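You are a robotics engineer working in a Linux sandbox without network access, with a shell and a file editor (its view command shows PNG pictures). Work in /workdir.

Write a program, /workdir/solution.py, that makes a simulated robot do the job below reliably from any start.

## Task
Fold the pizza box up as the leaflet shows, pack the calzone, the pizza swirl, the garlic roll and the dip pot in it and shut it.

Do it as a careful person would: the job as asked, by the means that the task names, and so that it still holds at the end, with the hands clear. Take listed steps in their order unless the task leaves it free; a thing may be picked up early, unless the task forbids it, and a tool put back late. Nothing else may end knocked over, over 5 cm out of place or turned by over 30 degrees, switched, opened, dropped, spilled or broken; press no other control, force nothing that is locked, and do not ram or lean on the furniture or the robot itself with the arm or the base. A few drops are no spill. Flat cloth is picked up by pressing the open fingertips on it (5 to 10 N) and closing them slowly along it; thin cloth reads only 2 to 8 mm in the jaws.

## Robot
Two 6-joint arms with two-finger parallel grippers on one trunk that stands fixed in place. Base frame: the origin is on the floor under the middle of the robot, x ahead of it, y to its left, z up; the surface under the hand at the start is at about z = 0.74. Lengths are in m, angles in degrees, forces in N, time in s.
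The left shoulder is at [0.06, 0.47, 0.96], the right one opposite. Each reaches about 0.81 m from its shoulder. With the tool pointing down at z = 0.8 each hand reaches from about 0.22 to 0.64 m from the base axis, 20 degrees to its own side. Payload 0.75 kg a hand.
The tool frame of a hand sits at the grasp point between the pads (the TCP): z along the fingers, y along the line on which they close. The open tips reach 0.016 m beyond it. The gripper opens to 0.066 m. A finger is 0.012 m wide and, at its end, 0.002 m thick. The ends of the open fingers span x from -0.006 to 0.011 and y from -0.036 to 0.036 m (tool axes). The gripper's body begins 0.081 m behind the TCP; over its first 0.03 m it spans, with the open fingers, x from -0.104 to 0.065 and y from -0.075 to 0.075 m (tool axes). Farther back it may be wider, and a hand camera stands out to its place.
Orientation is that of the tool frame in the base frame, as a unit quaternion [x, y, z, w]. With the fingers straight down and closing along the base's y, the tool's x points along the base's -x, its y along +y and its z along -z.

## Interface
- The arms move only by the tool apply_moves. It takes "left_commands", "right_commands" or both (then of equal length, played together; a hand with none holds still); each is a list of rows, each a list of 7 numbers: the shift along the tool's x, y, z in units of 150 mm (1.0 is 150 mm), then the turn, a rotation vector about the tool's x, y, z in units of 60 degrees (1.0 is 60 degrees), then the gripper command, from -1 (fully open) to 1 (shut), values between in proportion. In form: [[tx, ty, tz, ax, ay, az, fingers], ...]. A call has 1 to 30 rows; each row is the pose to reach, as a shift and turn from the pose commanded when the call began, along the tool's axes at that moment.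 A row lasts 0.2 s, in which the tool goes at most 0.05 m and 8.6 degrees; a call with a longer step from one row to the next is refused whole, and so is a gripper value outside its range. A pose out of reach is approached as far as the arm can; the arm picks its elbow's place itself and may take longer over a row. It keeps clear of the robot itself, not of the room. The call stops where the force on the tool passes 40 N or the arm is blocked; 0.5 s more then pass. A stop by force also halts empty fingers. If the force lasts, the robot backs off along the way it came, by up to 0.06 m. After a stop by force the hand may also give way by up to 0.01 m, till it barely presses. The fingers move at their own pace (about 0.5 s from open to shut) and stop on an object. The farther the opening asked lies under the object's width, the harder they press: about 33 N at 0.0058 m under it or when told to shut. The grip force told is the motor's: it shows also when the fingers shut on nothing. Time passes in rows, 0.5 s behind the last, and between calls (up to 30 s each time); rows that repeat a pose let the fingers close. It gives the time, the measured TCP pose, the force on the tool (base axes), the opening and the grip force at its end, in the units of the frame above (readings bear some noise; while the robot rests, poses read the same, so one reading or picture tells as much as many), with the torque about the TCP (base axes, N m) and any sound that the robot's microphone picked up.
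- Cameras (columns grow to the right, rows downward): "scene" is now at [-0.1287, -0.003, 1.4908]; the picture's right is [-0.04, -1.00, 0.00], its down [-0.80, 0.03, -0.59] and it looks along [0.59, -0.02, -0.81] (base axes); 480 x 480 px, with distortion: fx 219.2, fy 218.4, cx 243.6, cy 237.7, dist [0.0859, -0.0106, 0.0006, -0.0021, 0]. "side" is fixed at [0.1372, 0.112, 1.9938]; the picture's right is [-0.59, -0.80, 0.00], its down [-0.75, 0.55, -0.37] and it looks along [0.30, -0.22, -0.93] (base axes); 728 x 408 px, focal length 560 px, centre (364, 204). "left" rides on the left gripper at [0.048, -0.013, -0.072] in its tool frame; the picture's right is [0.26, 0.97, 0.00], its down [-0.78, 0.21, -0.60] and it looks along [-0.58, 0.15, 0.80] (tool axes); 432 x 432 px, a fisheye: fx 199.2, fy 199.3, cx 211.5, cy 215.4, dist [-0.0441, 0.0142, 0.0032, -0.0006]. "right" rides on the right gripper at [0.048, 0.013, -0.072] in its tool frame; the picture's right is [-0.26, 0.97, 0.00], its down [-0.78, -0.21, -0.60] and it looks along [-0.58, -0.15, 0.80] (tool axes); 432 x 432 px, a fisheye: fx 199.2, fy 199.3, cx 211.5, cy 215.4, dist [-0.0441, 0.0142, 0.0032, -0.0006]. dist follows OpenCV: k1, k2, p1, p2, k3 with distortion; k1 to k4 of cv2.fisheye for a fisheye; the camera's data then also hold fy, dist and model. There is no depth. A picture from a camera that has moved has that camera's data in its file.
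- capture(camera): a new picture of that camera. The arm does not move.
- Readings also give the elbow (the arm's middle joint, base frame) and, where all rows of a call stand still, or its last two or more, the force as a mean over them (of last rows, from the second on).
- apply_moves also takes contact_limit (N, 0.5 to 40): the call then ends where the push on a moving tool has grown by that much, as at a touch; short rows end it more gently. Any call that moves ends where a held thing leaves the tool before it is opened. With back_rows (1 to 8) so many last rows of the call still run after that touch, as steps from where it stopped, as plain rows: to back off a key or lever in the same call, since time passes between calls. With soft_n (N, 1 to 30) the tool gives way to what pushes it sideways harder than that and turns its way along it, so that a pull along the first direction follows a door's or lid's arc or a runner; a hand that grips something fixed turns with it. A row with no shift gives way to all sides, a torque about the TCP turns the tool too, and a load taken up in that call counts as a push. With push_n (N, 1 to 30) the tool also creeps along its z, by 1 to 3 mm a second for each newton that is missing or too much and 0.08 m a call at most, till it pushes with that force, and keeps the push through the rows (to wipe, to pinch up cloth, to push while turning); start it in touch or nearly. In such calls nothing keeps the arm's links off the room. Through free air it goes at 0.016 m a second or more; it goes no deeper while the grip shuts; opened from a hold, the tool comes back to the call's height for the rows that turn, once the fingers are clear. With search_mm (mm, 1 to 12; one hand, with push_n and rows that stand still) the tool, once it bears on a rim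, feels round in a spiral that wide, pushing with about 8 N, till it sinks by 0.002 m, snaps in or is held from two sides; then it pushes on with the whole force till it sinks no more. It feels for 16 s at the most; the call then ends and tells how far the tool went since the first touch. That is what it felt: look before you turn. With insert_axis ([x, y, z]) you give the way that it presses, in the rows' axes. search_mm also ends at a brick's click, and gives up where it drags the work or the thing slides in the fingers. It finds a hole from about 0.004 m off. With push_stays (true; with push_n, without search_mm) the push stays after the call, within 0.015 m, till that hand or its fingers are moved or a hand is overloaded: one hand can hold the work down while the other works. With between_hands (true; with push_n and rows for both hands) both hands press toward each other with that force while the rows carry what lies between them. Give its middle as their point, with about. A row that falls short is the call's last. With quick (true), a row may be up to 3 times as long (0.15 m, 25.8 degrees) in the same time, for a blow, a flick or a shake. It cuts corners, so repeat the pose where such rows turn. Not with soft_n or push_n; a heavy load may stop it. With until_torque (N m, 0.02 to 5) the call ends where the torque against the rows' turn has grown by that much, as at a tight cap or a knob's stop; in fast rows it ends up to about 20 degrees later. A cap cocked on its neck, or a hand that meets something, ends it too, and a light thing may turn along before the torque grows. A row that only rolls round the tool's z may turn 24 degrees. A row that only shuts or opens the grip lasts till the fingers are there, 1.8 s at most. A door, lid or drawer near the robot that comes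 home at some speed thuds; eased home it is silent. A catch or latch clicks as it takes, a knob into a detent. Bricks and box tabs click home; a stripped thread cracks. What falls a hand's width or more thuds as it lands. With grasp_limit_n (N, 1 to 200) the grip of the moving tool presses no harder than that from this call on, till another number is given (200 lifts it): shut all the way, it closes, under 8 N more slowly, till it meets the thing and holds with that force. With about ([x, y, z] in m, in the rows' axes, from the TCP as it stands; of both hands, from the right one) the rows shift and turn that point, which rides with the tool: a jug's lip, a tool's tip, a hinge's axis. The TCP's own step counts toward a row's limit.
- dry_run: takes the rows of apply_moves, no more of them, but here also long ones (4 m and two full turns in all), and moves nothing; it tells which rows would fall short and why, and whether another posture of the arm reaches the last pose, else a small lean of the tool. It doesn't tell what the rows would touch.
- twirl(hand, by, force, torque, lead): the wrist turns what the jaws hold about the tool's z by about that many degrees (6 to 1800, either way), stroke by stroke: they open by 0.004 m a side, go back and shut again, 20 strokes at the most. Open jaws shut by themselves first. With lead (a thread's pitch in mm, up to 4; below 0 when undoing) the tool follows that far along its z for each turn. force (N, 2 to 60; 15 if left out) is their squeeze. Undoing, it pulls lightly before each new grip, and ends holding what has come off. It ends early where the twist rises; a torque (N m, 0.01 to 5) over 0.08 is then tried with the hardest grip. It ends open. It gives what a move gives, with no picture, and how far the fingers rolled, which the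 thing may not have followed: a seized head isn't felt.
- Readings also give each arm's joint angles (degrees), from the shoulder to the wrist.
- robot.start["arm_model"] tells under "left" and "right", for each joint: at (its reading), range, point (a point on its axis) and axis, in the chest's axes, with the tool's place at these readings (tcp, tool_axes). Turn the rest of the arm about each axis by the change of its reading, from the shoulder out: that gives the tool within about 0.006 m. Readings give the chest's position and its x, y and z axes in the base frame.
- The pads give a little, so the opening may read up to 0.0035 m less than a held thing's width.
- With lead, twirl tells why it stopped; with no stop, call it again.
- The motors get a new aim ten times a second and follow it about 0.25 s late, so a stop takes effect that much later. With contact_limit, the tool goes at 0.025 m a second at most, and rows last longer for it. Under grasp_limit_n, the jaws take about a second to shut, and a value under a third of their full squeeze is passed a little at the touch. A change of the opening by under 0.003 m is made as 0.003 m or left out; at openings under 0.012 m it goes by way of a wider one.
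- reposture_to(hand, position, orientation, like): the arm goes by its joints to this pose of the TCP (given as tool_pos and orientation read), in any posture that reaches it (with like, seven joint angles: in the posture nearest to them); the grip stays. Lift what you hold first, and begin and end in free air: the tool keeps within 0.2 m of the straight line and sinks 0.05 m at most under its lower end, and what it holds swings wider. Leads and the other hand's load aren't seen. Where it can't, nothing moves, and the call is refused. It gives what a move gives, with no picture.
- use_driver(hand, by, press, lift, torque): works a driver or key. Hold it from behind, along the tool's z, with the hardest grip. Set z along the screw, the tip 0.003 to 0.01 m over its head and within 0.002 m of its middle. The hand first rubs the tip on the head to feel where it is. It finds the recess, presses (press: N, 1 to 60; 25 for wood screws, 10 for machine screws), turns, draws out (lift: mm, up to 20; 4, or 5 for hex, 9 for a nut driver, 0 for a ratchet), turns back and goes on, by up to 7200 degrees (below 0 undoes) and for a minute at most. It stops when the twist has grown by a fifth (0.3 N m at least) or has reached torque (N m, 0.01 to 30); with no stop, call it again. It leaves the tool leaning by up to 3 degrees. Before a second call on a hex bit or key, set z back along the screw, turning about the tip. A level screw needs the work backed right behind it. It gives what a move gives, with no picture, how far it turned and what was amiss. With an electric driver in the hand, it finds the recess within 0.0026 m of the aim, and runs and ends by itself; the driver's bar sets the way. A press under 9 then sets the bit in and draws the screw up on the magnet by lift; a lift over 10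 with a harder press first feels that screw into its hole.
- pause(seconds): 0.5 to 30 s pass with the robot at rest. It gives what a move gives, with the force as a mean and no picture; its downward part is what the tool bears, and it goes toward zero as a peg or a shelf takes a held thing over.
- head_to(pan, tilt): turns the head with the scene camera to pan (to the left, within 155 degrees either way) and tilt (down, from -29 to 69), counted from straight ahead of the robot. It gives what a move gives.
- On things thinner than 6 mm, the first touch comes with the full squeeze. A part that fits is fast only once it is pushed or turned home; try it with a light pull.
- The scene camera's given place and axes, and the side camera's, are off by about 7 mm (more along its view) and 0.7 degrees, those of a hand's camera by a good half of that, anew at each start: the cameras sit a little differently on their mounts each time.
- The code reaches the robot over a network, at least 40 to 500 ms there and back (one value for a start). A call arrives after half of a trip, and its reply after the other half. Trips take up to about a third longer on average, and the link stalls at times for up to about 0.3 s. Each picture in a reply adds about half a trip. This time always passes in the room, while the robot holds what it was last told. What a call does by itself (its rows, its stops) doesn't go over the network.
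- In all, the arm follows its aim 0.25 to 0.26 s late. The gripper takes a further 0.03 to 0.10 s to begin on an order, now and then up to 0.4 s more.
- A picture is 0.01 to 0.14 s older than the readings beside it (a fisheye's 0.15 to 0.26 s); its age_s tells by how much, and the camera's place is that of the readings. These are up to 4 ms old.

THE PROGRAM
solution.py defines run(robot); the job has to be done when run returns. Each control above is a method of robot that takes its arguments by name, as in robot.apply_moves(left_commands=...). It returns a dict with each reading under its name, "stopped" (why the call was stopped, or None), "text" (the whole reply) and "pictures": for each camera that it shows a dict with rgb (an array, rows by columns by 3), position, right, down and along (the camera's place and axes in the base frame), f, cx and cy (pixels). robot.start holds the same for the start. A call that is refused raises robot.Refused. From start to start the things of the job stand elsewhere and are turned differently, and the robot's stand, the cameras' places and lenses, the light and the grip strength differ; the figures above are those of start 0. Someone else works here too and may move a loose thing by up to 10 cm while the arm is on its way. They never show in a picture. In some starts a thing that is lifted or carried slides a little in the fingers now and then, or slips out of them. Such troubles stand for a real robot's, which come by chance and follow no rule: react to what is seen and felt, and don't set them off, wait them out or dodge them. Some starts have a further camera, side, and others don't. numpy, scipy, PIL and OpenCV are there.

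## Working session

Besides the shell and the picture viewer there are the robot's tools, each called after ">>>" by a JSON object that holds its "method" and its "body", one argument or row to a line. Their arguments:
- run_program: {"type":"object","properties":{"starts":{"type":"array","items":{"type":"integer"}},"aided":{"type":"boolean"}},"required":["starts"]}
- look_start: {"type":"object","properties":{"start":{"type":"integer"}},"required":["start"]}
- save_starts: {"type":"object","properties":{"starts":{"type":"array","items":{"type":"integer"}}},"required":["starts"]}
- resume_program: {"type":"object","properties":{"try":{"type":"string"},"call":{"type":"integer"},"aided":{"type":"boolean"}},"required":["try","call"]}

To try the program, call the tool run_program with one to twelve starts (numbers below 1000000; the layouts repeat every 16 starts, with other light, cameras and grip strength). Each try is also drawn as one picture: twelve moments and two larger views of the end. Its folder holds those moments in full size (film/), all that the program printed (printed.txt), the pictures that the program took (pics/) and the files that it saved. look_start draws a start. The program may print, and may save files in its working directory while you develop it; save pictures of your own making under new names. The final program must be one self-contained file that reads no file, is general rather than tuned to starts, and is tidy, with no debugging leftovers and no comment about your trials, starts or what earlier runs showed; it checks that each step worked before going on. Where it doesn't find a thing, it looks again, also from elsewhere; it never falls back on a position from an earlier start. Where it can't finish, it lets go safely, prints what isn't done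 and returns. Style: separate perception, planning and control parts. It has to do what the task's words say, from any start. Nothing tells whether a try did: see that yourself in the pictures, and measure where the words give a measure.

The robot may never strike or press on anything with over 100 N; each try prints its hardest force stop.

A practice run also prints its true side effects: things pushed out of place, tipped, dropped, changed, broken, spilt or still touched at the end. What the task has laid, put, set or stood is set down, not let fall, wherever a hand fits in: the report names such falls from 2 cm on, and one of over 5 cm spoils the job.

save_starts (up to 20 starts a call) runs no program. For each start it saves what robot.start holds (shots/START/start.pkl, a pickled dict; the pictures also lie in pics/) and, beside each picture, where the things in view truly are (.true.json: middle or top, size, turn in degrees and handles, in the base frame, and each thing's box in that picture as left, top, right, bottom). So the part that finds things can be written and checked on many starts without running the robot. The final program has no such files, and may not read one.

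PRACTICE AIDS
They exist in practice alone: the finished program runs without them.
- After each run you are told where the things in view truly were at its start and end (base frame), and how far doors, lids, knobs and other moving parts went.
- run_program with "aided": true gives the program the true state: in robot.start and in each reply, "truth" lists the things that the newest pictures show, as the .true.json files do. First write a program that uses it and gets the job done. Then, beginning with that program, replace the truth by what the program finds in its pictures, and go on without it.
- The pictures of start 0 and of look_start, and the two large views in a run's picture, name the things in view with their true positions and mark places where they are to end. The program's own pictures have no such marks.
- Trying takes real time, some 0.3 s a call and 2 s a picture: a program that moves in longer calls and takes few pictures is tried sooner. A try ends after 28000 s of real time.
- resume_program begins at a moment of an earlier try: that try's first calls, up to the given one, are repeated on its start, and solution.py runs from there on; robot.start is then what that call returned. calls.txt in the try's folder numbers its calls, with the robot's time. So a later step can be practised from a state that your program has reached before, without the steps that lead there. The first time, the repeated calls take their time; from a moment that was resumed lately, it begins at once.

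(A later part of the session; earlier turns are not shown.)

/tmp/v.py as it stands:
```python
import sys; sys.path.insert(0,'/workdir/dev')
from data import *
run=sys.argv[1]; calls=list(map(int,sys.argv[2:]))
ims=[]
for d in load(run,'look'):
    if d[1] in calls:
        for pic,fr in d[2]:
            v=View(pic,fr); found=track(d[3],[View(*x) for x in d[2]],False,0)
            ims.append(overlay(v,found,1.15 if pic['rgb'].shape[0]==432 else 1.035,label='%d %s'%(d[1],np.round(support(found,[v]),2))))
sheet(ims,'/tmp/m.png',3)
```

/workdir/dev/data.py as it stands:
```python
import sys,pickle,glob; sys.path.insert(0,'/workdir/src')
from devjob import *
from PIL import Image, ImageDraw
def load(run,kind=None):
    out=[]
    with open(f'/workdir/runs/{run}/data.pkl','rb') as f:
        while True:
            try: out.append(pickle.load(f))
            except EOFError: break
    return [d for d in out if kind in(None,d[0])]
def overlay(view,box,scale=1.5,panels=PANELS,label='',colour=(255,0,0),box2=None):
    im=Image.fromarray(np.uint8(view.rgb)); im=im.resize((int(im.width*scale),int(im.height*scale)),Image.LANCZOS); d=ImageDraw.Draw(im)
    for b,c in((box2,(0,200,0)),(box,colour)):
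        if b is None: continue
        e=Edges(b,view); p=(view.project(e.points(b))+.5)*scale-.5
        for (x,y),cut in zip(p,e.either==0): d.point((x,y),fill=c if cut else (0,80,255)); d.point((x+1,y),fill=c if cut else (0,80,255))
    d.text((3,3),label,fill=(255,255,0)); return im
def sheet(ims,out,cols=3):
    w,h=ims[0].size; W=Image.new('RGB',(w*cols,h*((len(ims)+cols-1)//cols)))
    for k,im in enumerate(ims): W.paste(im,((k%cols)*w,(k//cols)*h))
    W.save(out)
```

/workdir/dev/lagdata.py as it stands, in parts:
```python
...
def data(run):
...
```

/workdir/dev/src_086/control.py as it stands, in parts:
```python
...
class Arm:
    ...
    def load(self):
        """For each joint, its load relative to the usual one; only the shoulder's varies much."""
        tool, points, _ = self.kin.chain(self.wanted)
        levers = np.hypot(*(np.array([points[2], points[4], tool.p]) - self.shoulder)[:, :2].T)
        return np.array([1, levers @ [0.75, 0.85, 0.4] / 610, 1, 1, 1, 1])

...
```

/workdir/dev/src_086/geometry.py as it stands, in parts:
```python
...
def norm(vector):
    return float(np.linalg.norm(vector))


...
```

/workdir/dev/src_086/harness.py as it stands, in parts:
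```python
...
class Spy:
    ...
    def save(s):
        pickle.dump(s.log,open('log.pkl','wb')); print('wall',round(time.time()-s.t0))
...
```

```bash
cd /workdir; cat src/food.py; python - <<'E'
import pickle
log=pickle.load(open('/workdir/runs/098_start145/log.pkl','rb'))
for c,n,k,r in log:
    if 856<=c<=868:
        for t in r.get('truth') or []:
            if t['name']=='calzone': print(c,round(r.get('clock',0),1),t['centre'],t['yaw'],t['tilt'],t.get('size'),r.get('stopped'))
E
```

```text
from room import *

# ---------------------------------------------------------------------------
# Perception: the food
# ---------------------------------------------------------------------------


def arc(radius, middle=0.0, span=360):
    """Points on a circle and their inward normals, as rows of four."""
    return np.array([(radius * cos(a), middle + radius * sin(a), -cos(a), -sin(a)) for a in range(3, span, 6)])


@dataclass
class Food:
    """The outlines that bound a piece of food on its near and its far side, their heights, and the fit that finds it."""

    foot: np.ndarray
    foot_height: float
    top: np.ndarray
    top_height: float
    enough: float


HALF_MOON = np.r_[arc(41, -20, 180), [(x, -20, 0, 1) for x in range(-38, 39, 4)]]
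FOODS = {"calzone": Food(HALF_MOON, 3, HALF_MOON, 7, 0.58), "pizza swirl": Food(arc(25), 3, arc(25), 17, 0.45),
         "garlic roll": Food(arc(23), 4, arc(23), 13, 0.44), "dip pot": Food(arc(19), 1, arc(23), 23, 0.55)}


class FoodMap:
    """How well each piece of food fits each place of one level in a picture; baked food has more tint than the board."""

    STEP, MARGIN = 1.25, 38

    def __init__(self, view, room, middle, reach, level):
        self.view, self.planes = view, {}
        axes = [centre + np.arange(-reach - 45, reach + 45, self.STEP) for centre in middle[:2]]
        self.grid = np.stack(np.meshgrid(*axes, [TABLE + level], indexing="ij"), -1)[:, :, 0]
        self.away = (self.grid - view.frame.p)[..., :2]
        red, green, blue = np.moveaxis(np.log(cv2.GaussianBlur(view.rgb, (0, 0), 0.5) + 10), -1, 0)
        tint = (red + green) / 2 - blue
        self.images = {"tint": tint - np.percentile(tint[view.usable > 0], 20), "shade": view.shade}
        self.usable = np.maximum(view.usable, np.float32(red - green > 0.35))
        board = view.project(room.board_frame(np.stack(np.meshgrid(range(-150, 151, 10), range(-40, 41, 10), [0]), -1)[:, :, 0]))
        wood = View.at(self.images["tint"], board)[View.at(view.usable, board) > 0.99]
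        wood = np.clip(np.percentile(wood, 60), 0.2, 0.6) if len(wood) > 30 else 0.4
        tops = view.project(self.grid + Z * 20)
        steep = np.linalg.norm(self.away, axis=2) < 1.5 * (view.frame.p[2] - TABLE - level)
        self.seen = steep & (View.at(self.usable, tops) > 0.99)
        red, green, tint = (View.at(image, tops) for image in (red, green, self.images["tint"]))
        warm = self.mean(np.clip((tint - 0.06) / 0.12, 0, 1), 18)
        spiral = np.clip(self.mean(self.marks(green - red) > 0.04, 19) * warm / 0.35, 0, 1)
        specks = np.clip(self.mean(np.minimum(self.marks(red), 0.08), 12) / 0.015, 0, 1)
        golden = np.clip((self.mean(tint, 14) / wood - 1.1) / 0.25, 0, 1)
        self.looks = dict(zip(FOODS, (golden * (1 - spiral), spiral, warm * specks * (1 - spiral), 1 - warm)))

    def disc(self, radius):
        return cv2.getStructuringElement(cv2.MORPH_ELLIPSE, (1 + 2 * round(radius / self.STEP),) * 2)

    def mean(self, image, radius):
        return cv2.filter2D(np.float32(image), -1, self.disc(radius) / self.disc(radius).sum())

    def marks(self, image):
        """How far small spots and thin lines lie below their surroundings."""
        return cv2.morphologyEx(image, cv2.MORPH_BLACKHAT, self.disc(3.5))

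    def slopes(self, image, height, side):
        """The direction in which a level plane of an image rises; side 1 keeps only near edges, -1 only far ones."""
        if (image, height, side) not in self.planes:
            pixels = self.view.project(self.grid + Z * height)
            plane = cv2.morphologyEx(View.at(self.images[image], pixels), cv2.MORPH_CLOSE, self.disc(2.5))
            slope = np.dstack(np.gradient(cv2.GaussianBlur(plane, (0, 0), 1.0)))
            kept = (View.at(self.usable, pixels) > 0.99) & (side * (slope * self.away).sum(-1) >= 0)
            self.planes[image, height, side] = slope * (kept / np.hypot(np.linalg.norm(slope, axis=2), 0.025))[..., None]
        return self.planes[image, height, side]

    def response(self, image, outline, height, yaw=0, side=0):
        """For each place, the mean rise of an image into an outline."""
        slopes = self.slopes(image, height, side)
        R, kernel = turn(Z * yaw)[:2, :2], np.zeros((2 * self.MARGIN + 1, 2 * self.MARGIN + 1, 2), np.float32)
        np.add.at(kernel, tuple(np.rint(outline[:, :2] @ R.T / self.STEP + self.MARGIN).astype(int).T), outline[:, 2:] @ R.T)
        return sum(cv2.filter2D(np.float32(slopes[..., i]), -1, kernel[..., i]) for i in (0, 1)) / len(outline)

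    def fit(self, name, yaw):
        food = FOODS[name]
        near, top = self.response("tint", food.foot, food.foot_height, yaw, 1), (food.top, food.top_height)
        if name == "dip pot":
            shape = (near + self.response("shade", *top) - self.response("tint", *top)) / 2
        elif name == "garlic roll":
            shape = near + np.maximum(self.response("tint", *top, yaw, -1), self.response("shade", *top) / 2)
        else:
            shape = near + self.response("tint", *top, yaw, -1)
        return shape * self.looks[name] * self.seen


def find_foods(view, room, middle, reach, known):
    """The frames of the pieces that a picture shows round a point; a piece is believed sooner where it was last."""
    maps = [FoodMap(view, room, middle, reach, level) for level in (BOARD_TOP, CARD / 2)]
    on_board = room.on_board(maps[0].grid)
    grid = np.where(on_board[..., None], maps[0].grid, maps[1].grid)

    def within(point, radius):
        return np.linalg.norm((grid - point)[..., :2], axis=-1) < radius

    fits, free, found = {}, within(middle, reach), {}
    for name, food in FOODS.items():
        yaws = range(0, 360, 6) if name == "calzone" else [0]
        fits[name] = np.array([np.where(on_board, maps[0].fit(name, yaw), maps[1].fit(name, yaw)) for yaw in yaws]) - food.enough
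        fits[name] += 0.2 * within(known[name].p, 15) if name in known else 0
    while fits:
        name = max(fits, key=lambda name: (fits[name] * free).max())
        fit = fits.pop(name) * free
        if fit.max() > 0:
            yaw, i, j = np.unravel_index(fit.argmax(), fit.shape)
            found[name] = Frame(turn(Z * 6 * yaw), grid[i, j])
            free &= ~within(grid[i, j], 38)
    return found
856 1634.6 [0.313, 0.108, 0.762] -78.0 0 [0.086, 0.042, 0.023] None
857 0 [0.313, 0.108, 0.762] -78.0 0 [0.086, 0.042, 0.023] None
858 1637.4 [0.313, 0.108, 0.762] -78.0 0 [0.086, 0.042, 0.023] None
859 1638.4 [0.313, 0.108, 0.762] -78.0 0 [0.086, 0.042, 0.023] None
860 1639.5 [0.313, 0.108, 0.762] -78.0 0 [0.086, 0.042, 0.023] None
861 1643.8 [0.308, 0.108, 0.762] -79.0 0 [0.086, 0.042, 0.023] None
862 1645.4 [0.309, 0.11, 0.816] -78.0 0 [0.086, 0.042, 0.023] None
863 1648.5 [0.361, -0.056, 0.762] -167.0 105 [0.086, 0.042, 0.023] stopped in row 6 (left hand): the held thing left the tool; the commanded pose is now the measured one
864 1649.3 [0.361, -0.056, 0.762] -167.0 105 [0.086, 0.042, 0.023] None
865 1651.4 [0.361, -0.056, 0.762] -167.0 105 [0.086, 0.042, 0.023] None
866 1653.5 [0.361, -0.056, 0.762] -167.0 105 [0.086, 0.042, 0.023] None
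867 1654.5 [0.361, -0.056, 0.762] -167.0 105 [0.086, 0.042, 0.023] None
868 1655.7 [0.361, -0.056, 0.762] -167.0 105 [0.086, 0.042, 0.023] None
```

```bash
cd /workdir; grep -l LOST runs/*/printed.txt; grep -H LOST runs/*/printed.txt; ls runs/098_start145/pics | tail -40 | head -12; python - <<'E'
import pickle,glob
n=0
for r in sorted(glob.glob('/workdir/runs/0[789]*')):
    try: log=pickle.load(open(r+'/log.pkl','rb'))
    except: continue
    out=[]
    for i,(c,nm,k,rep) in enumerate(log):
        if k.get('grasp_limit_n')==4 and 'left_commands' in k:
            seq=[(round(1000*x[3]['left_grip_width']),round(x[3]['left_finger_force'],1)) for x in log[i:i+4] if 'left_grip_width' in x[3]]
            n+=1
            if seq[0][0]>25 and (min(s[0] for s in seq)<seq[0][0]-2): out.append((c,seq))
    if out: print(r[-12:],out)
print(n,'grips')
E
```

```text
runs/065_start42/printed.txt
runs/065_start45/printed.txt
runs/083_start49/printed.txt
runs/084_start64/printed.txt
runs/084_start77/printed.txt
runs/085_start74/printed.txt
runs/098_start145/printed.txt
runs/065_start42/printed.txt:LOST calzone 160
runs/065_start45/printed.txt:LOST calzone 141
runs/065_start45/printed.txt:LOST calzone 161
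runs/083_start49/printed.txt:LOST 1046
runs/084_start64/printed.txt:LOST 1256
runs/084_start77/printed.txt:LOST 1066
runs/085_start74/printed.txt:LOST 1081
runs/098_start145/printed.txt:LOST 866
935_left.json
935_left.png
938_left.json
938_left.png
941_left.json
941_left.png
944_left.json
944_left.png
948_left.json
948_left.png
951_left.json
951_left.png
/085_start74 [(1076, [(43, 4.6), (43, 3.3), (19, 0.1), (0, 10.0)])]
098_start145 [(861, [(43, 2.6), (43, 2.3), (14, 0.1), (0, 9.7)])]
169 grips
```

```bash
cd /workdir; python - <<'E'
import pickle,glob
for r,c0 in (('083_start49',1046),('084_start64',1256),('084_start77',1066),('085_start74',1081)):
    log=pickle.load(open('/workdir/runs/'+r+'/log.pkl','rb')); print(r)
    for c,nm,k,rep in log:
        if c0-6<=c<=c0-1 and 'left_grip_width' in rep:
            T=[(t['name'][:3],[round(1000*v) for v in t['centre']],t['tilt']) for t in rep.get('truth') or [] if t['name'] in('calzone','pizza swirl','garlic roll','dip pot')]
            print(' ',c,len(k.get('left_commands',[])),[round(1000*v) for v in rep['left_tool_pos']],round(1000*rep['left_grip_width']),rep['left_finger_force'],T[:1] if r[-2:]=='74' else '',bool(rep['stopped']))
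E
grep -c "" /dev/null; python /tmp/v.py 098_start145 871 2>/dev/null; ls runs/098_start145/pics | grep "^87" 
```

```text
083_start49
  1040 2 [465, 146, 800] 66 0.0  False
  1041 4 [477, 137, 768] 66 0.1  False
  1042 2 [478, 136, 769] 66 0.1  False
  1043 2 [478, 135, 770] 66 0.1  False
  1044 10 [480, 134, 771] 0 0.0  False
  1045 5 [480, 134, 772] 49 0.0  False
084_start64
  1250 2 [623, 99, 793] 66 0.1  False
  1251 2 [623, 101, 794] 66 0.0  False
  1252 4 [644, 88, 766] 66 0.1  False
  1253 2 [643, 89, 768] 66 0.0  False
  1254 10 [643, 89, 771] 0 0.2  False
  1255 5 [643, 89, 771] 50 0.0  False
084_start77
  1060 2 [302, 167, 803] 66 0.0  False
  1061 4 [310, 158, 773] 66 0.0  False
  1062 2 [311, 155, 770] 66 0.0  False
  1063 2 [312, 156, 770] 66 0.1  False
  1064 10 [310, 157, 770] 0 0.0  False
  1065 5 [310, 157, 770] 50 0.0  False
085_start74
  1075 2 [261, 64, 771] 66 0.0 [('cal', [264, 63, 762], 0)] False
  1076 10 [260, 64, 770] 43 4.6 [('cal', [262, 63, 762], 0)] False
  1077 5 [264, 64, 829] 43 3.3 [('cal', [264, 63, 820], 2)] False
  1078 6 [277, -43, 827] 19 0.1 [('cal', [285, 44, 762], 0)] True
  1079 2 [272, -74, 828] 0 10.0 [('cal', [285, 44, 762], 0)] False
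  1080 5 [274, -75, 828] 50 0.1 [('cal', [285, 44, 762], 0)] False
0
```

```bash
cd /workdir; python - <<'E'
import pickle,glob,numpy as np
from scipy.spatial.transform import Rotation as Ro
for r in sorted(glob.glob('/workdir/runs/0[89]*')):
    try: log=pickle.load(open(r+'/log.pkl','rb'))
    except: continue
    out=[]
    for i,(c,nm,k,rep) in enumerate(log):
        if k.get('grasp_limit_n')==4 and 'left_commands' in k and rep['left_grip_width']>0.025:
            def rel(rep,name=None):
                p=np.array(rep['left_tool_pos']); T=[t for t in rep.get('truth') or [] if t['name'] in('calzone','pizza swirl','garlic roll','dip pot')]
                t=min(T,key=lambda t:np.linalg.norm(t['centre']-p)) if name is None else [t for t in T if t['name']==name][0]
                return t['name'],1000*Ro.from_quat(rep['left_orientation']).inv().apply(t['centre']-p),t['tilt']
            try:
                n,a,_=rel(rep); _,b,tl=rel(log[i+2][3],n)
            except Exception: continue
            out.append('%s %.1f/%.1f d%.0f t%.0f'%(n[:3],rep['left_finger_force'],log[i+2][3]['left_finger_force'],np.linalg.norm(b-a),tl))
    if out and ('098' in r or '089' in r or '085' in r): print(r.split('/')[-1].replace('start',''),' | '.join(out))
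E
```

```text
085_74 cal 4.6/0.1 d104 t0 | cal 3.8/3.6 d5 t1 | piz 4.6/5.2 d4 t1 | gar 2.5/1.6 d7 t1 | dip 4.4/4.5 d5 t0
085_79 cal 4.2/3.9 d3 t1 | piz 4.1/4.3 d2 t0 | gar 2.8/2.6 d4 t1 | dip 6.4/5.9 d4 t1
085_81 cal 3.6/3.3 d3 t1 | piz 2.3/2.1 d5 t1 | gar 2.2/2.5 d5 t1 | dip 6.1/5.9 d3 t0
085_83 cal 3.0/3.0 d3 t1 | piz 2.6/2.7 d5 t1 | gar 2.0/2.4 d5 t0 | dip 5.0/4.9 d5 t1
085_84 cal 3.7/3.9 d2 t1 | piz 2.7/2.8 d1 t1 | gar 1.6/3.0 d1 t1 | dip 2.8/4.4 d3 t1
085_86 cal 2.3/2.5 d7 t1 | piz 4.6/4.4 d6 t0 | gar 3.7/1.9 d15 t1 | dip 3.1/2.9 d7 t0
085_87 cal 2.3/2.3 d5 t1 | piz 4.9/3.9 d3 t0 | gar 2.7/2.5 d3 t1 | dip 6.2/2.9 d5 t1
085_89 cal 3.6/3.7 d1 t1 | piz 2.8/2.6 d2 t0 | gar 2.6/2.8 d2 t0 | dip 3.7/2.9 d2 t0
085_91 cal 2.9/3.1 d3 t1 | piz 3.6/3.9 d4 t0 | gar 5.1/5.0 d5 t1 | dip 3.1/2.6 d3 t0
089_131 cal 5.4/5.3 d1 t1 | piz 3.9/3.8 d5 t1 | gar 4.1/4.0 d6 t1 | dip 5.3/5.4 d5 t0
089_134 cal 3.1/3.2 d7 t1 | piz 2.1/2.5 d7 t0 | gar 1.9/3.2 d14 t1 | dip 5.7/5.3 d7 t0
089_138 cal 3.3/4.5 d5 t1 | piz 3.0/3.0 d3 t0 | gar 1.9/1.9 d7 t1 | dip 3.8/3.7 d5 t1
089_141 cal 3.1/3.1 d3 t1 | piz 3.8/3.8 d2 t0 | gar 2.1/1.9 d5 t1 | dip 6.0/5.7 d4 t1
089_142 cal 4.6/4.6 d6 t1 | piz 6.1/5.4 d6 t1 | gar 3.1/2.6 d7 t1 | dip 3.3/3.8 d6 t1
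089_143 cal 5.1/4.4 d4 t1 | piz 4.7/5.4 d3 t0 | gar 2.7/4.7 d5 t0 | dip 4.1/3.9 d4 t0
098_144 cal 3.5/3.8 d2 t1 | piz 4.4/4.6 d1 t0 | gar 5.1/5.0 d2 t1 | dip 5.7/5.6 d3 t8
098_145 cal 2.6/0.1 d78 t105
098_146 cal 3.3/4.0 d4 t1 | piz 2.1/3.0 d1 t0 | gar 2.8/2.5 d4 t1 | dip 5.6/5.3 d4 t1
098_148 cal 4.5/4.1 d2 t1 | piz 3.2/2.8 d1 t1 | gar 2.1/2.8 d1 t1 | dip 5.3/5.6 d1 t1
098_149 cal 3.4/3.0 d2 t1 | piz 2.4/2.5 d1 t1 | gar 2.7/2.6 d2 t1 | dip 3.9/3.5 d2 t1
098_151 cal 2.3/2.9 d5 t1 | piz 2.3/2.5 d2 t0 | gar 3.3/3.4 d4 t1 | dip 5.6/5.3 d5 t1
098_152 cal 4.5/5.0 d3 t1 | piz 2.1/3.0 d1 t0 | gar 5.3/4.8 d2 t1 | dip 5.8/6.1 d3 t1
098_153 cal 4.4/4.8 d2 t1 | piz 2.8/2.4 d1 t0 | gar 1.9/2.3 d2 t0 | dip 4.5/5.1 d2 t0
098_154 cal 2.3/2.4 d6 t1 | piz 3.3/2.8 d3 t0 | gar 5.2/4.2 d4 t1 | dip 4.0/4.1 d5 t0
098_156 cal 4.5/4.8 d3 t1 | piz 2.9/3.0 d2 t1 | gar 3.3/2.9 d3 t0 | dip 6.5/6.4 d3 t1
```

View /workdir/runs/098_start145/pics/871_left.png

```text
The path /workdir/runs/098_start145/pics/871_left.png does not exist. Please provide a valid path.
```

```bash
cd /workdir; ls runs/098_start145/pics | grep "^0*8[67]" | grep png | tr '\n' ' '; python - <<'E'
import pickle,sys
sys.path.insert(0,'/workdir/src')
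from devjob import *
from PIL import Image
f=open('/workdir/runs/098_start145/data.pkl','rb'); out=[]
while True:
    try: d=pickle.load(f)
    except EOFError: break
    if d[0]=='foods' and d[1] in(871,880): out.append(np.uint8(d[2]['rgb']))
Image.fromarray(np.hstack(out)).resize((1296,648)).save('/tmp/m.png')
E
```

```text
862_right.png 866_right.png 
```

View /tmp/m.png

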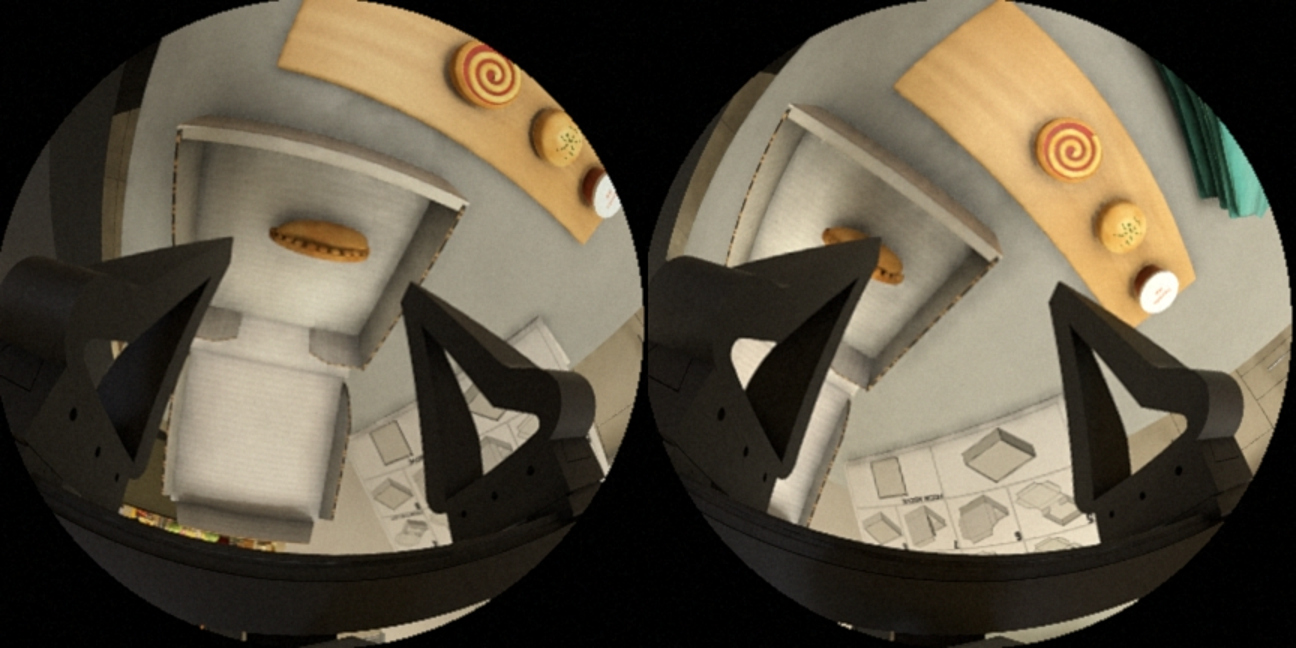

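```bash
cd /workdir; ls; wc -l src/*.py; cat solution.py
```

```text
dev
pics
runs
shots
solution.py
src
src_old
src_v1
start0
    13 src/aided.py
   118 src/box.py
    79 src/calib.py
   247 src/control.py
    68 src/devjob.py
    22 src/exp.py
    38 src/exp2.py
    37 src/exp3.py
     8 src/expw.py
   116 src/food.py
   140 src/geometry.py
    39 src/harness.py
   743 src/job.py
   627 src/plans.py
   114 src/room.py
   307 src/vision.py
  2716 total
import sys; sys.path.insert(0,'/workdir/src')
from devjob import *
def run(robot): drive(robot)
```

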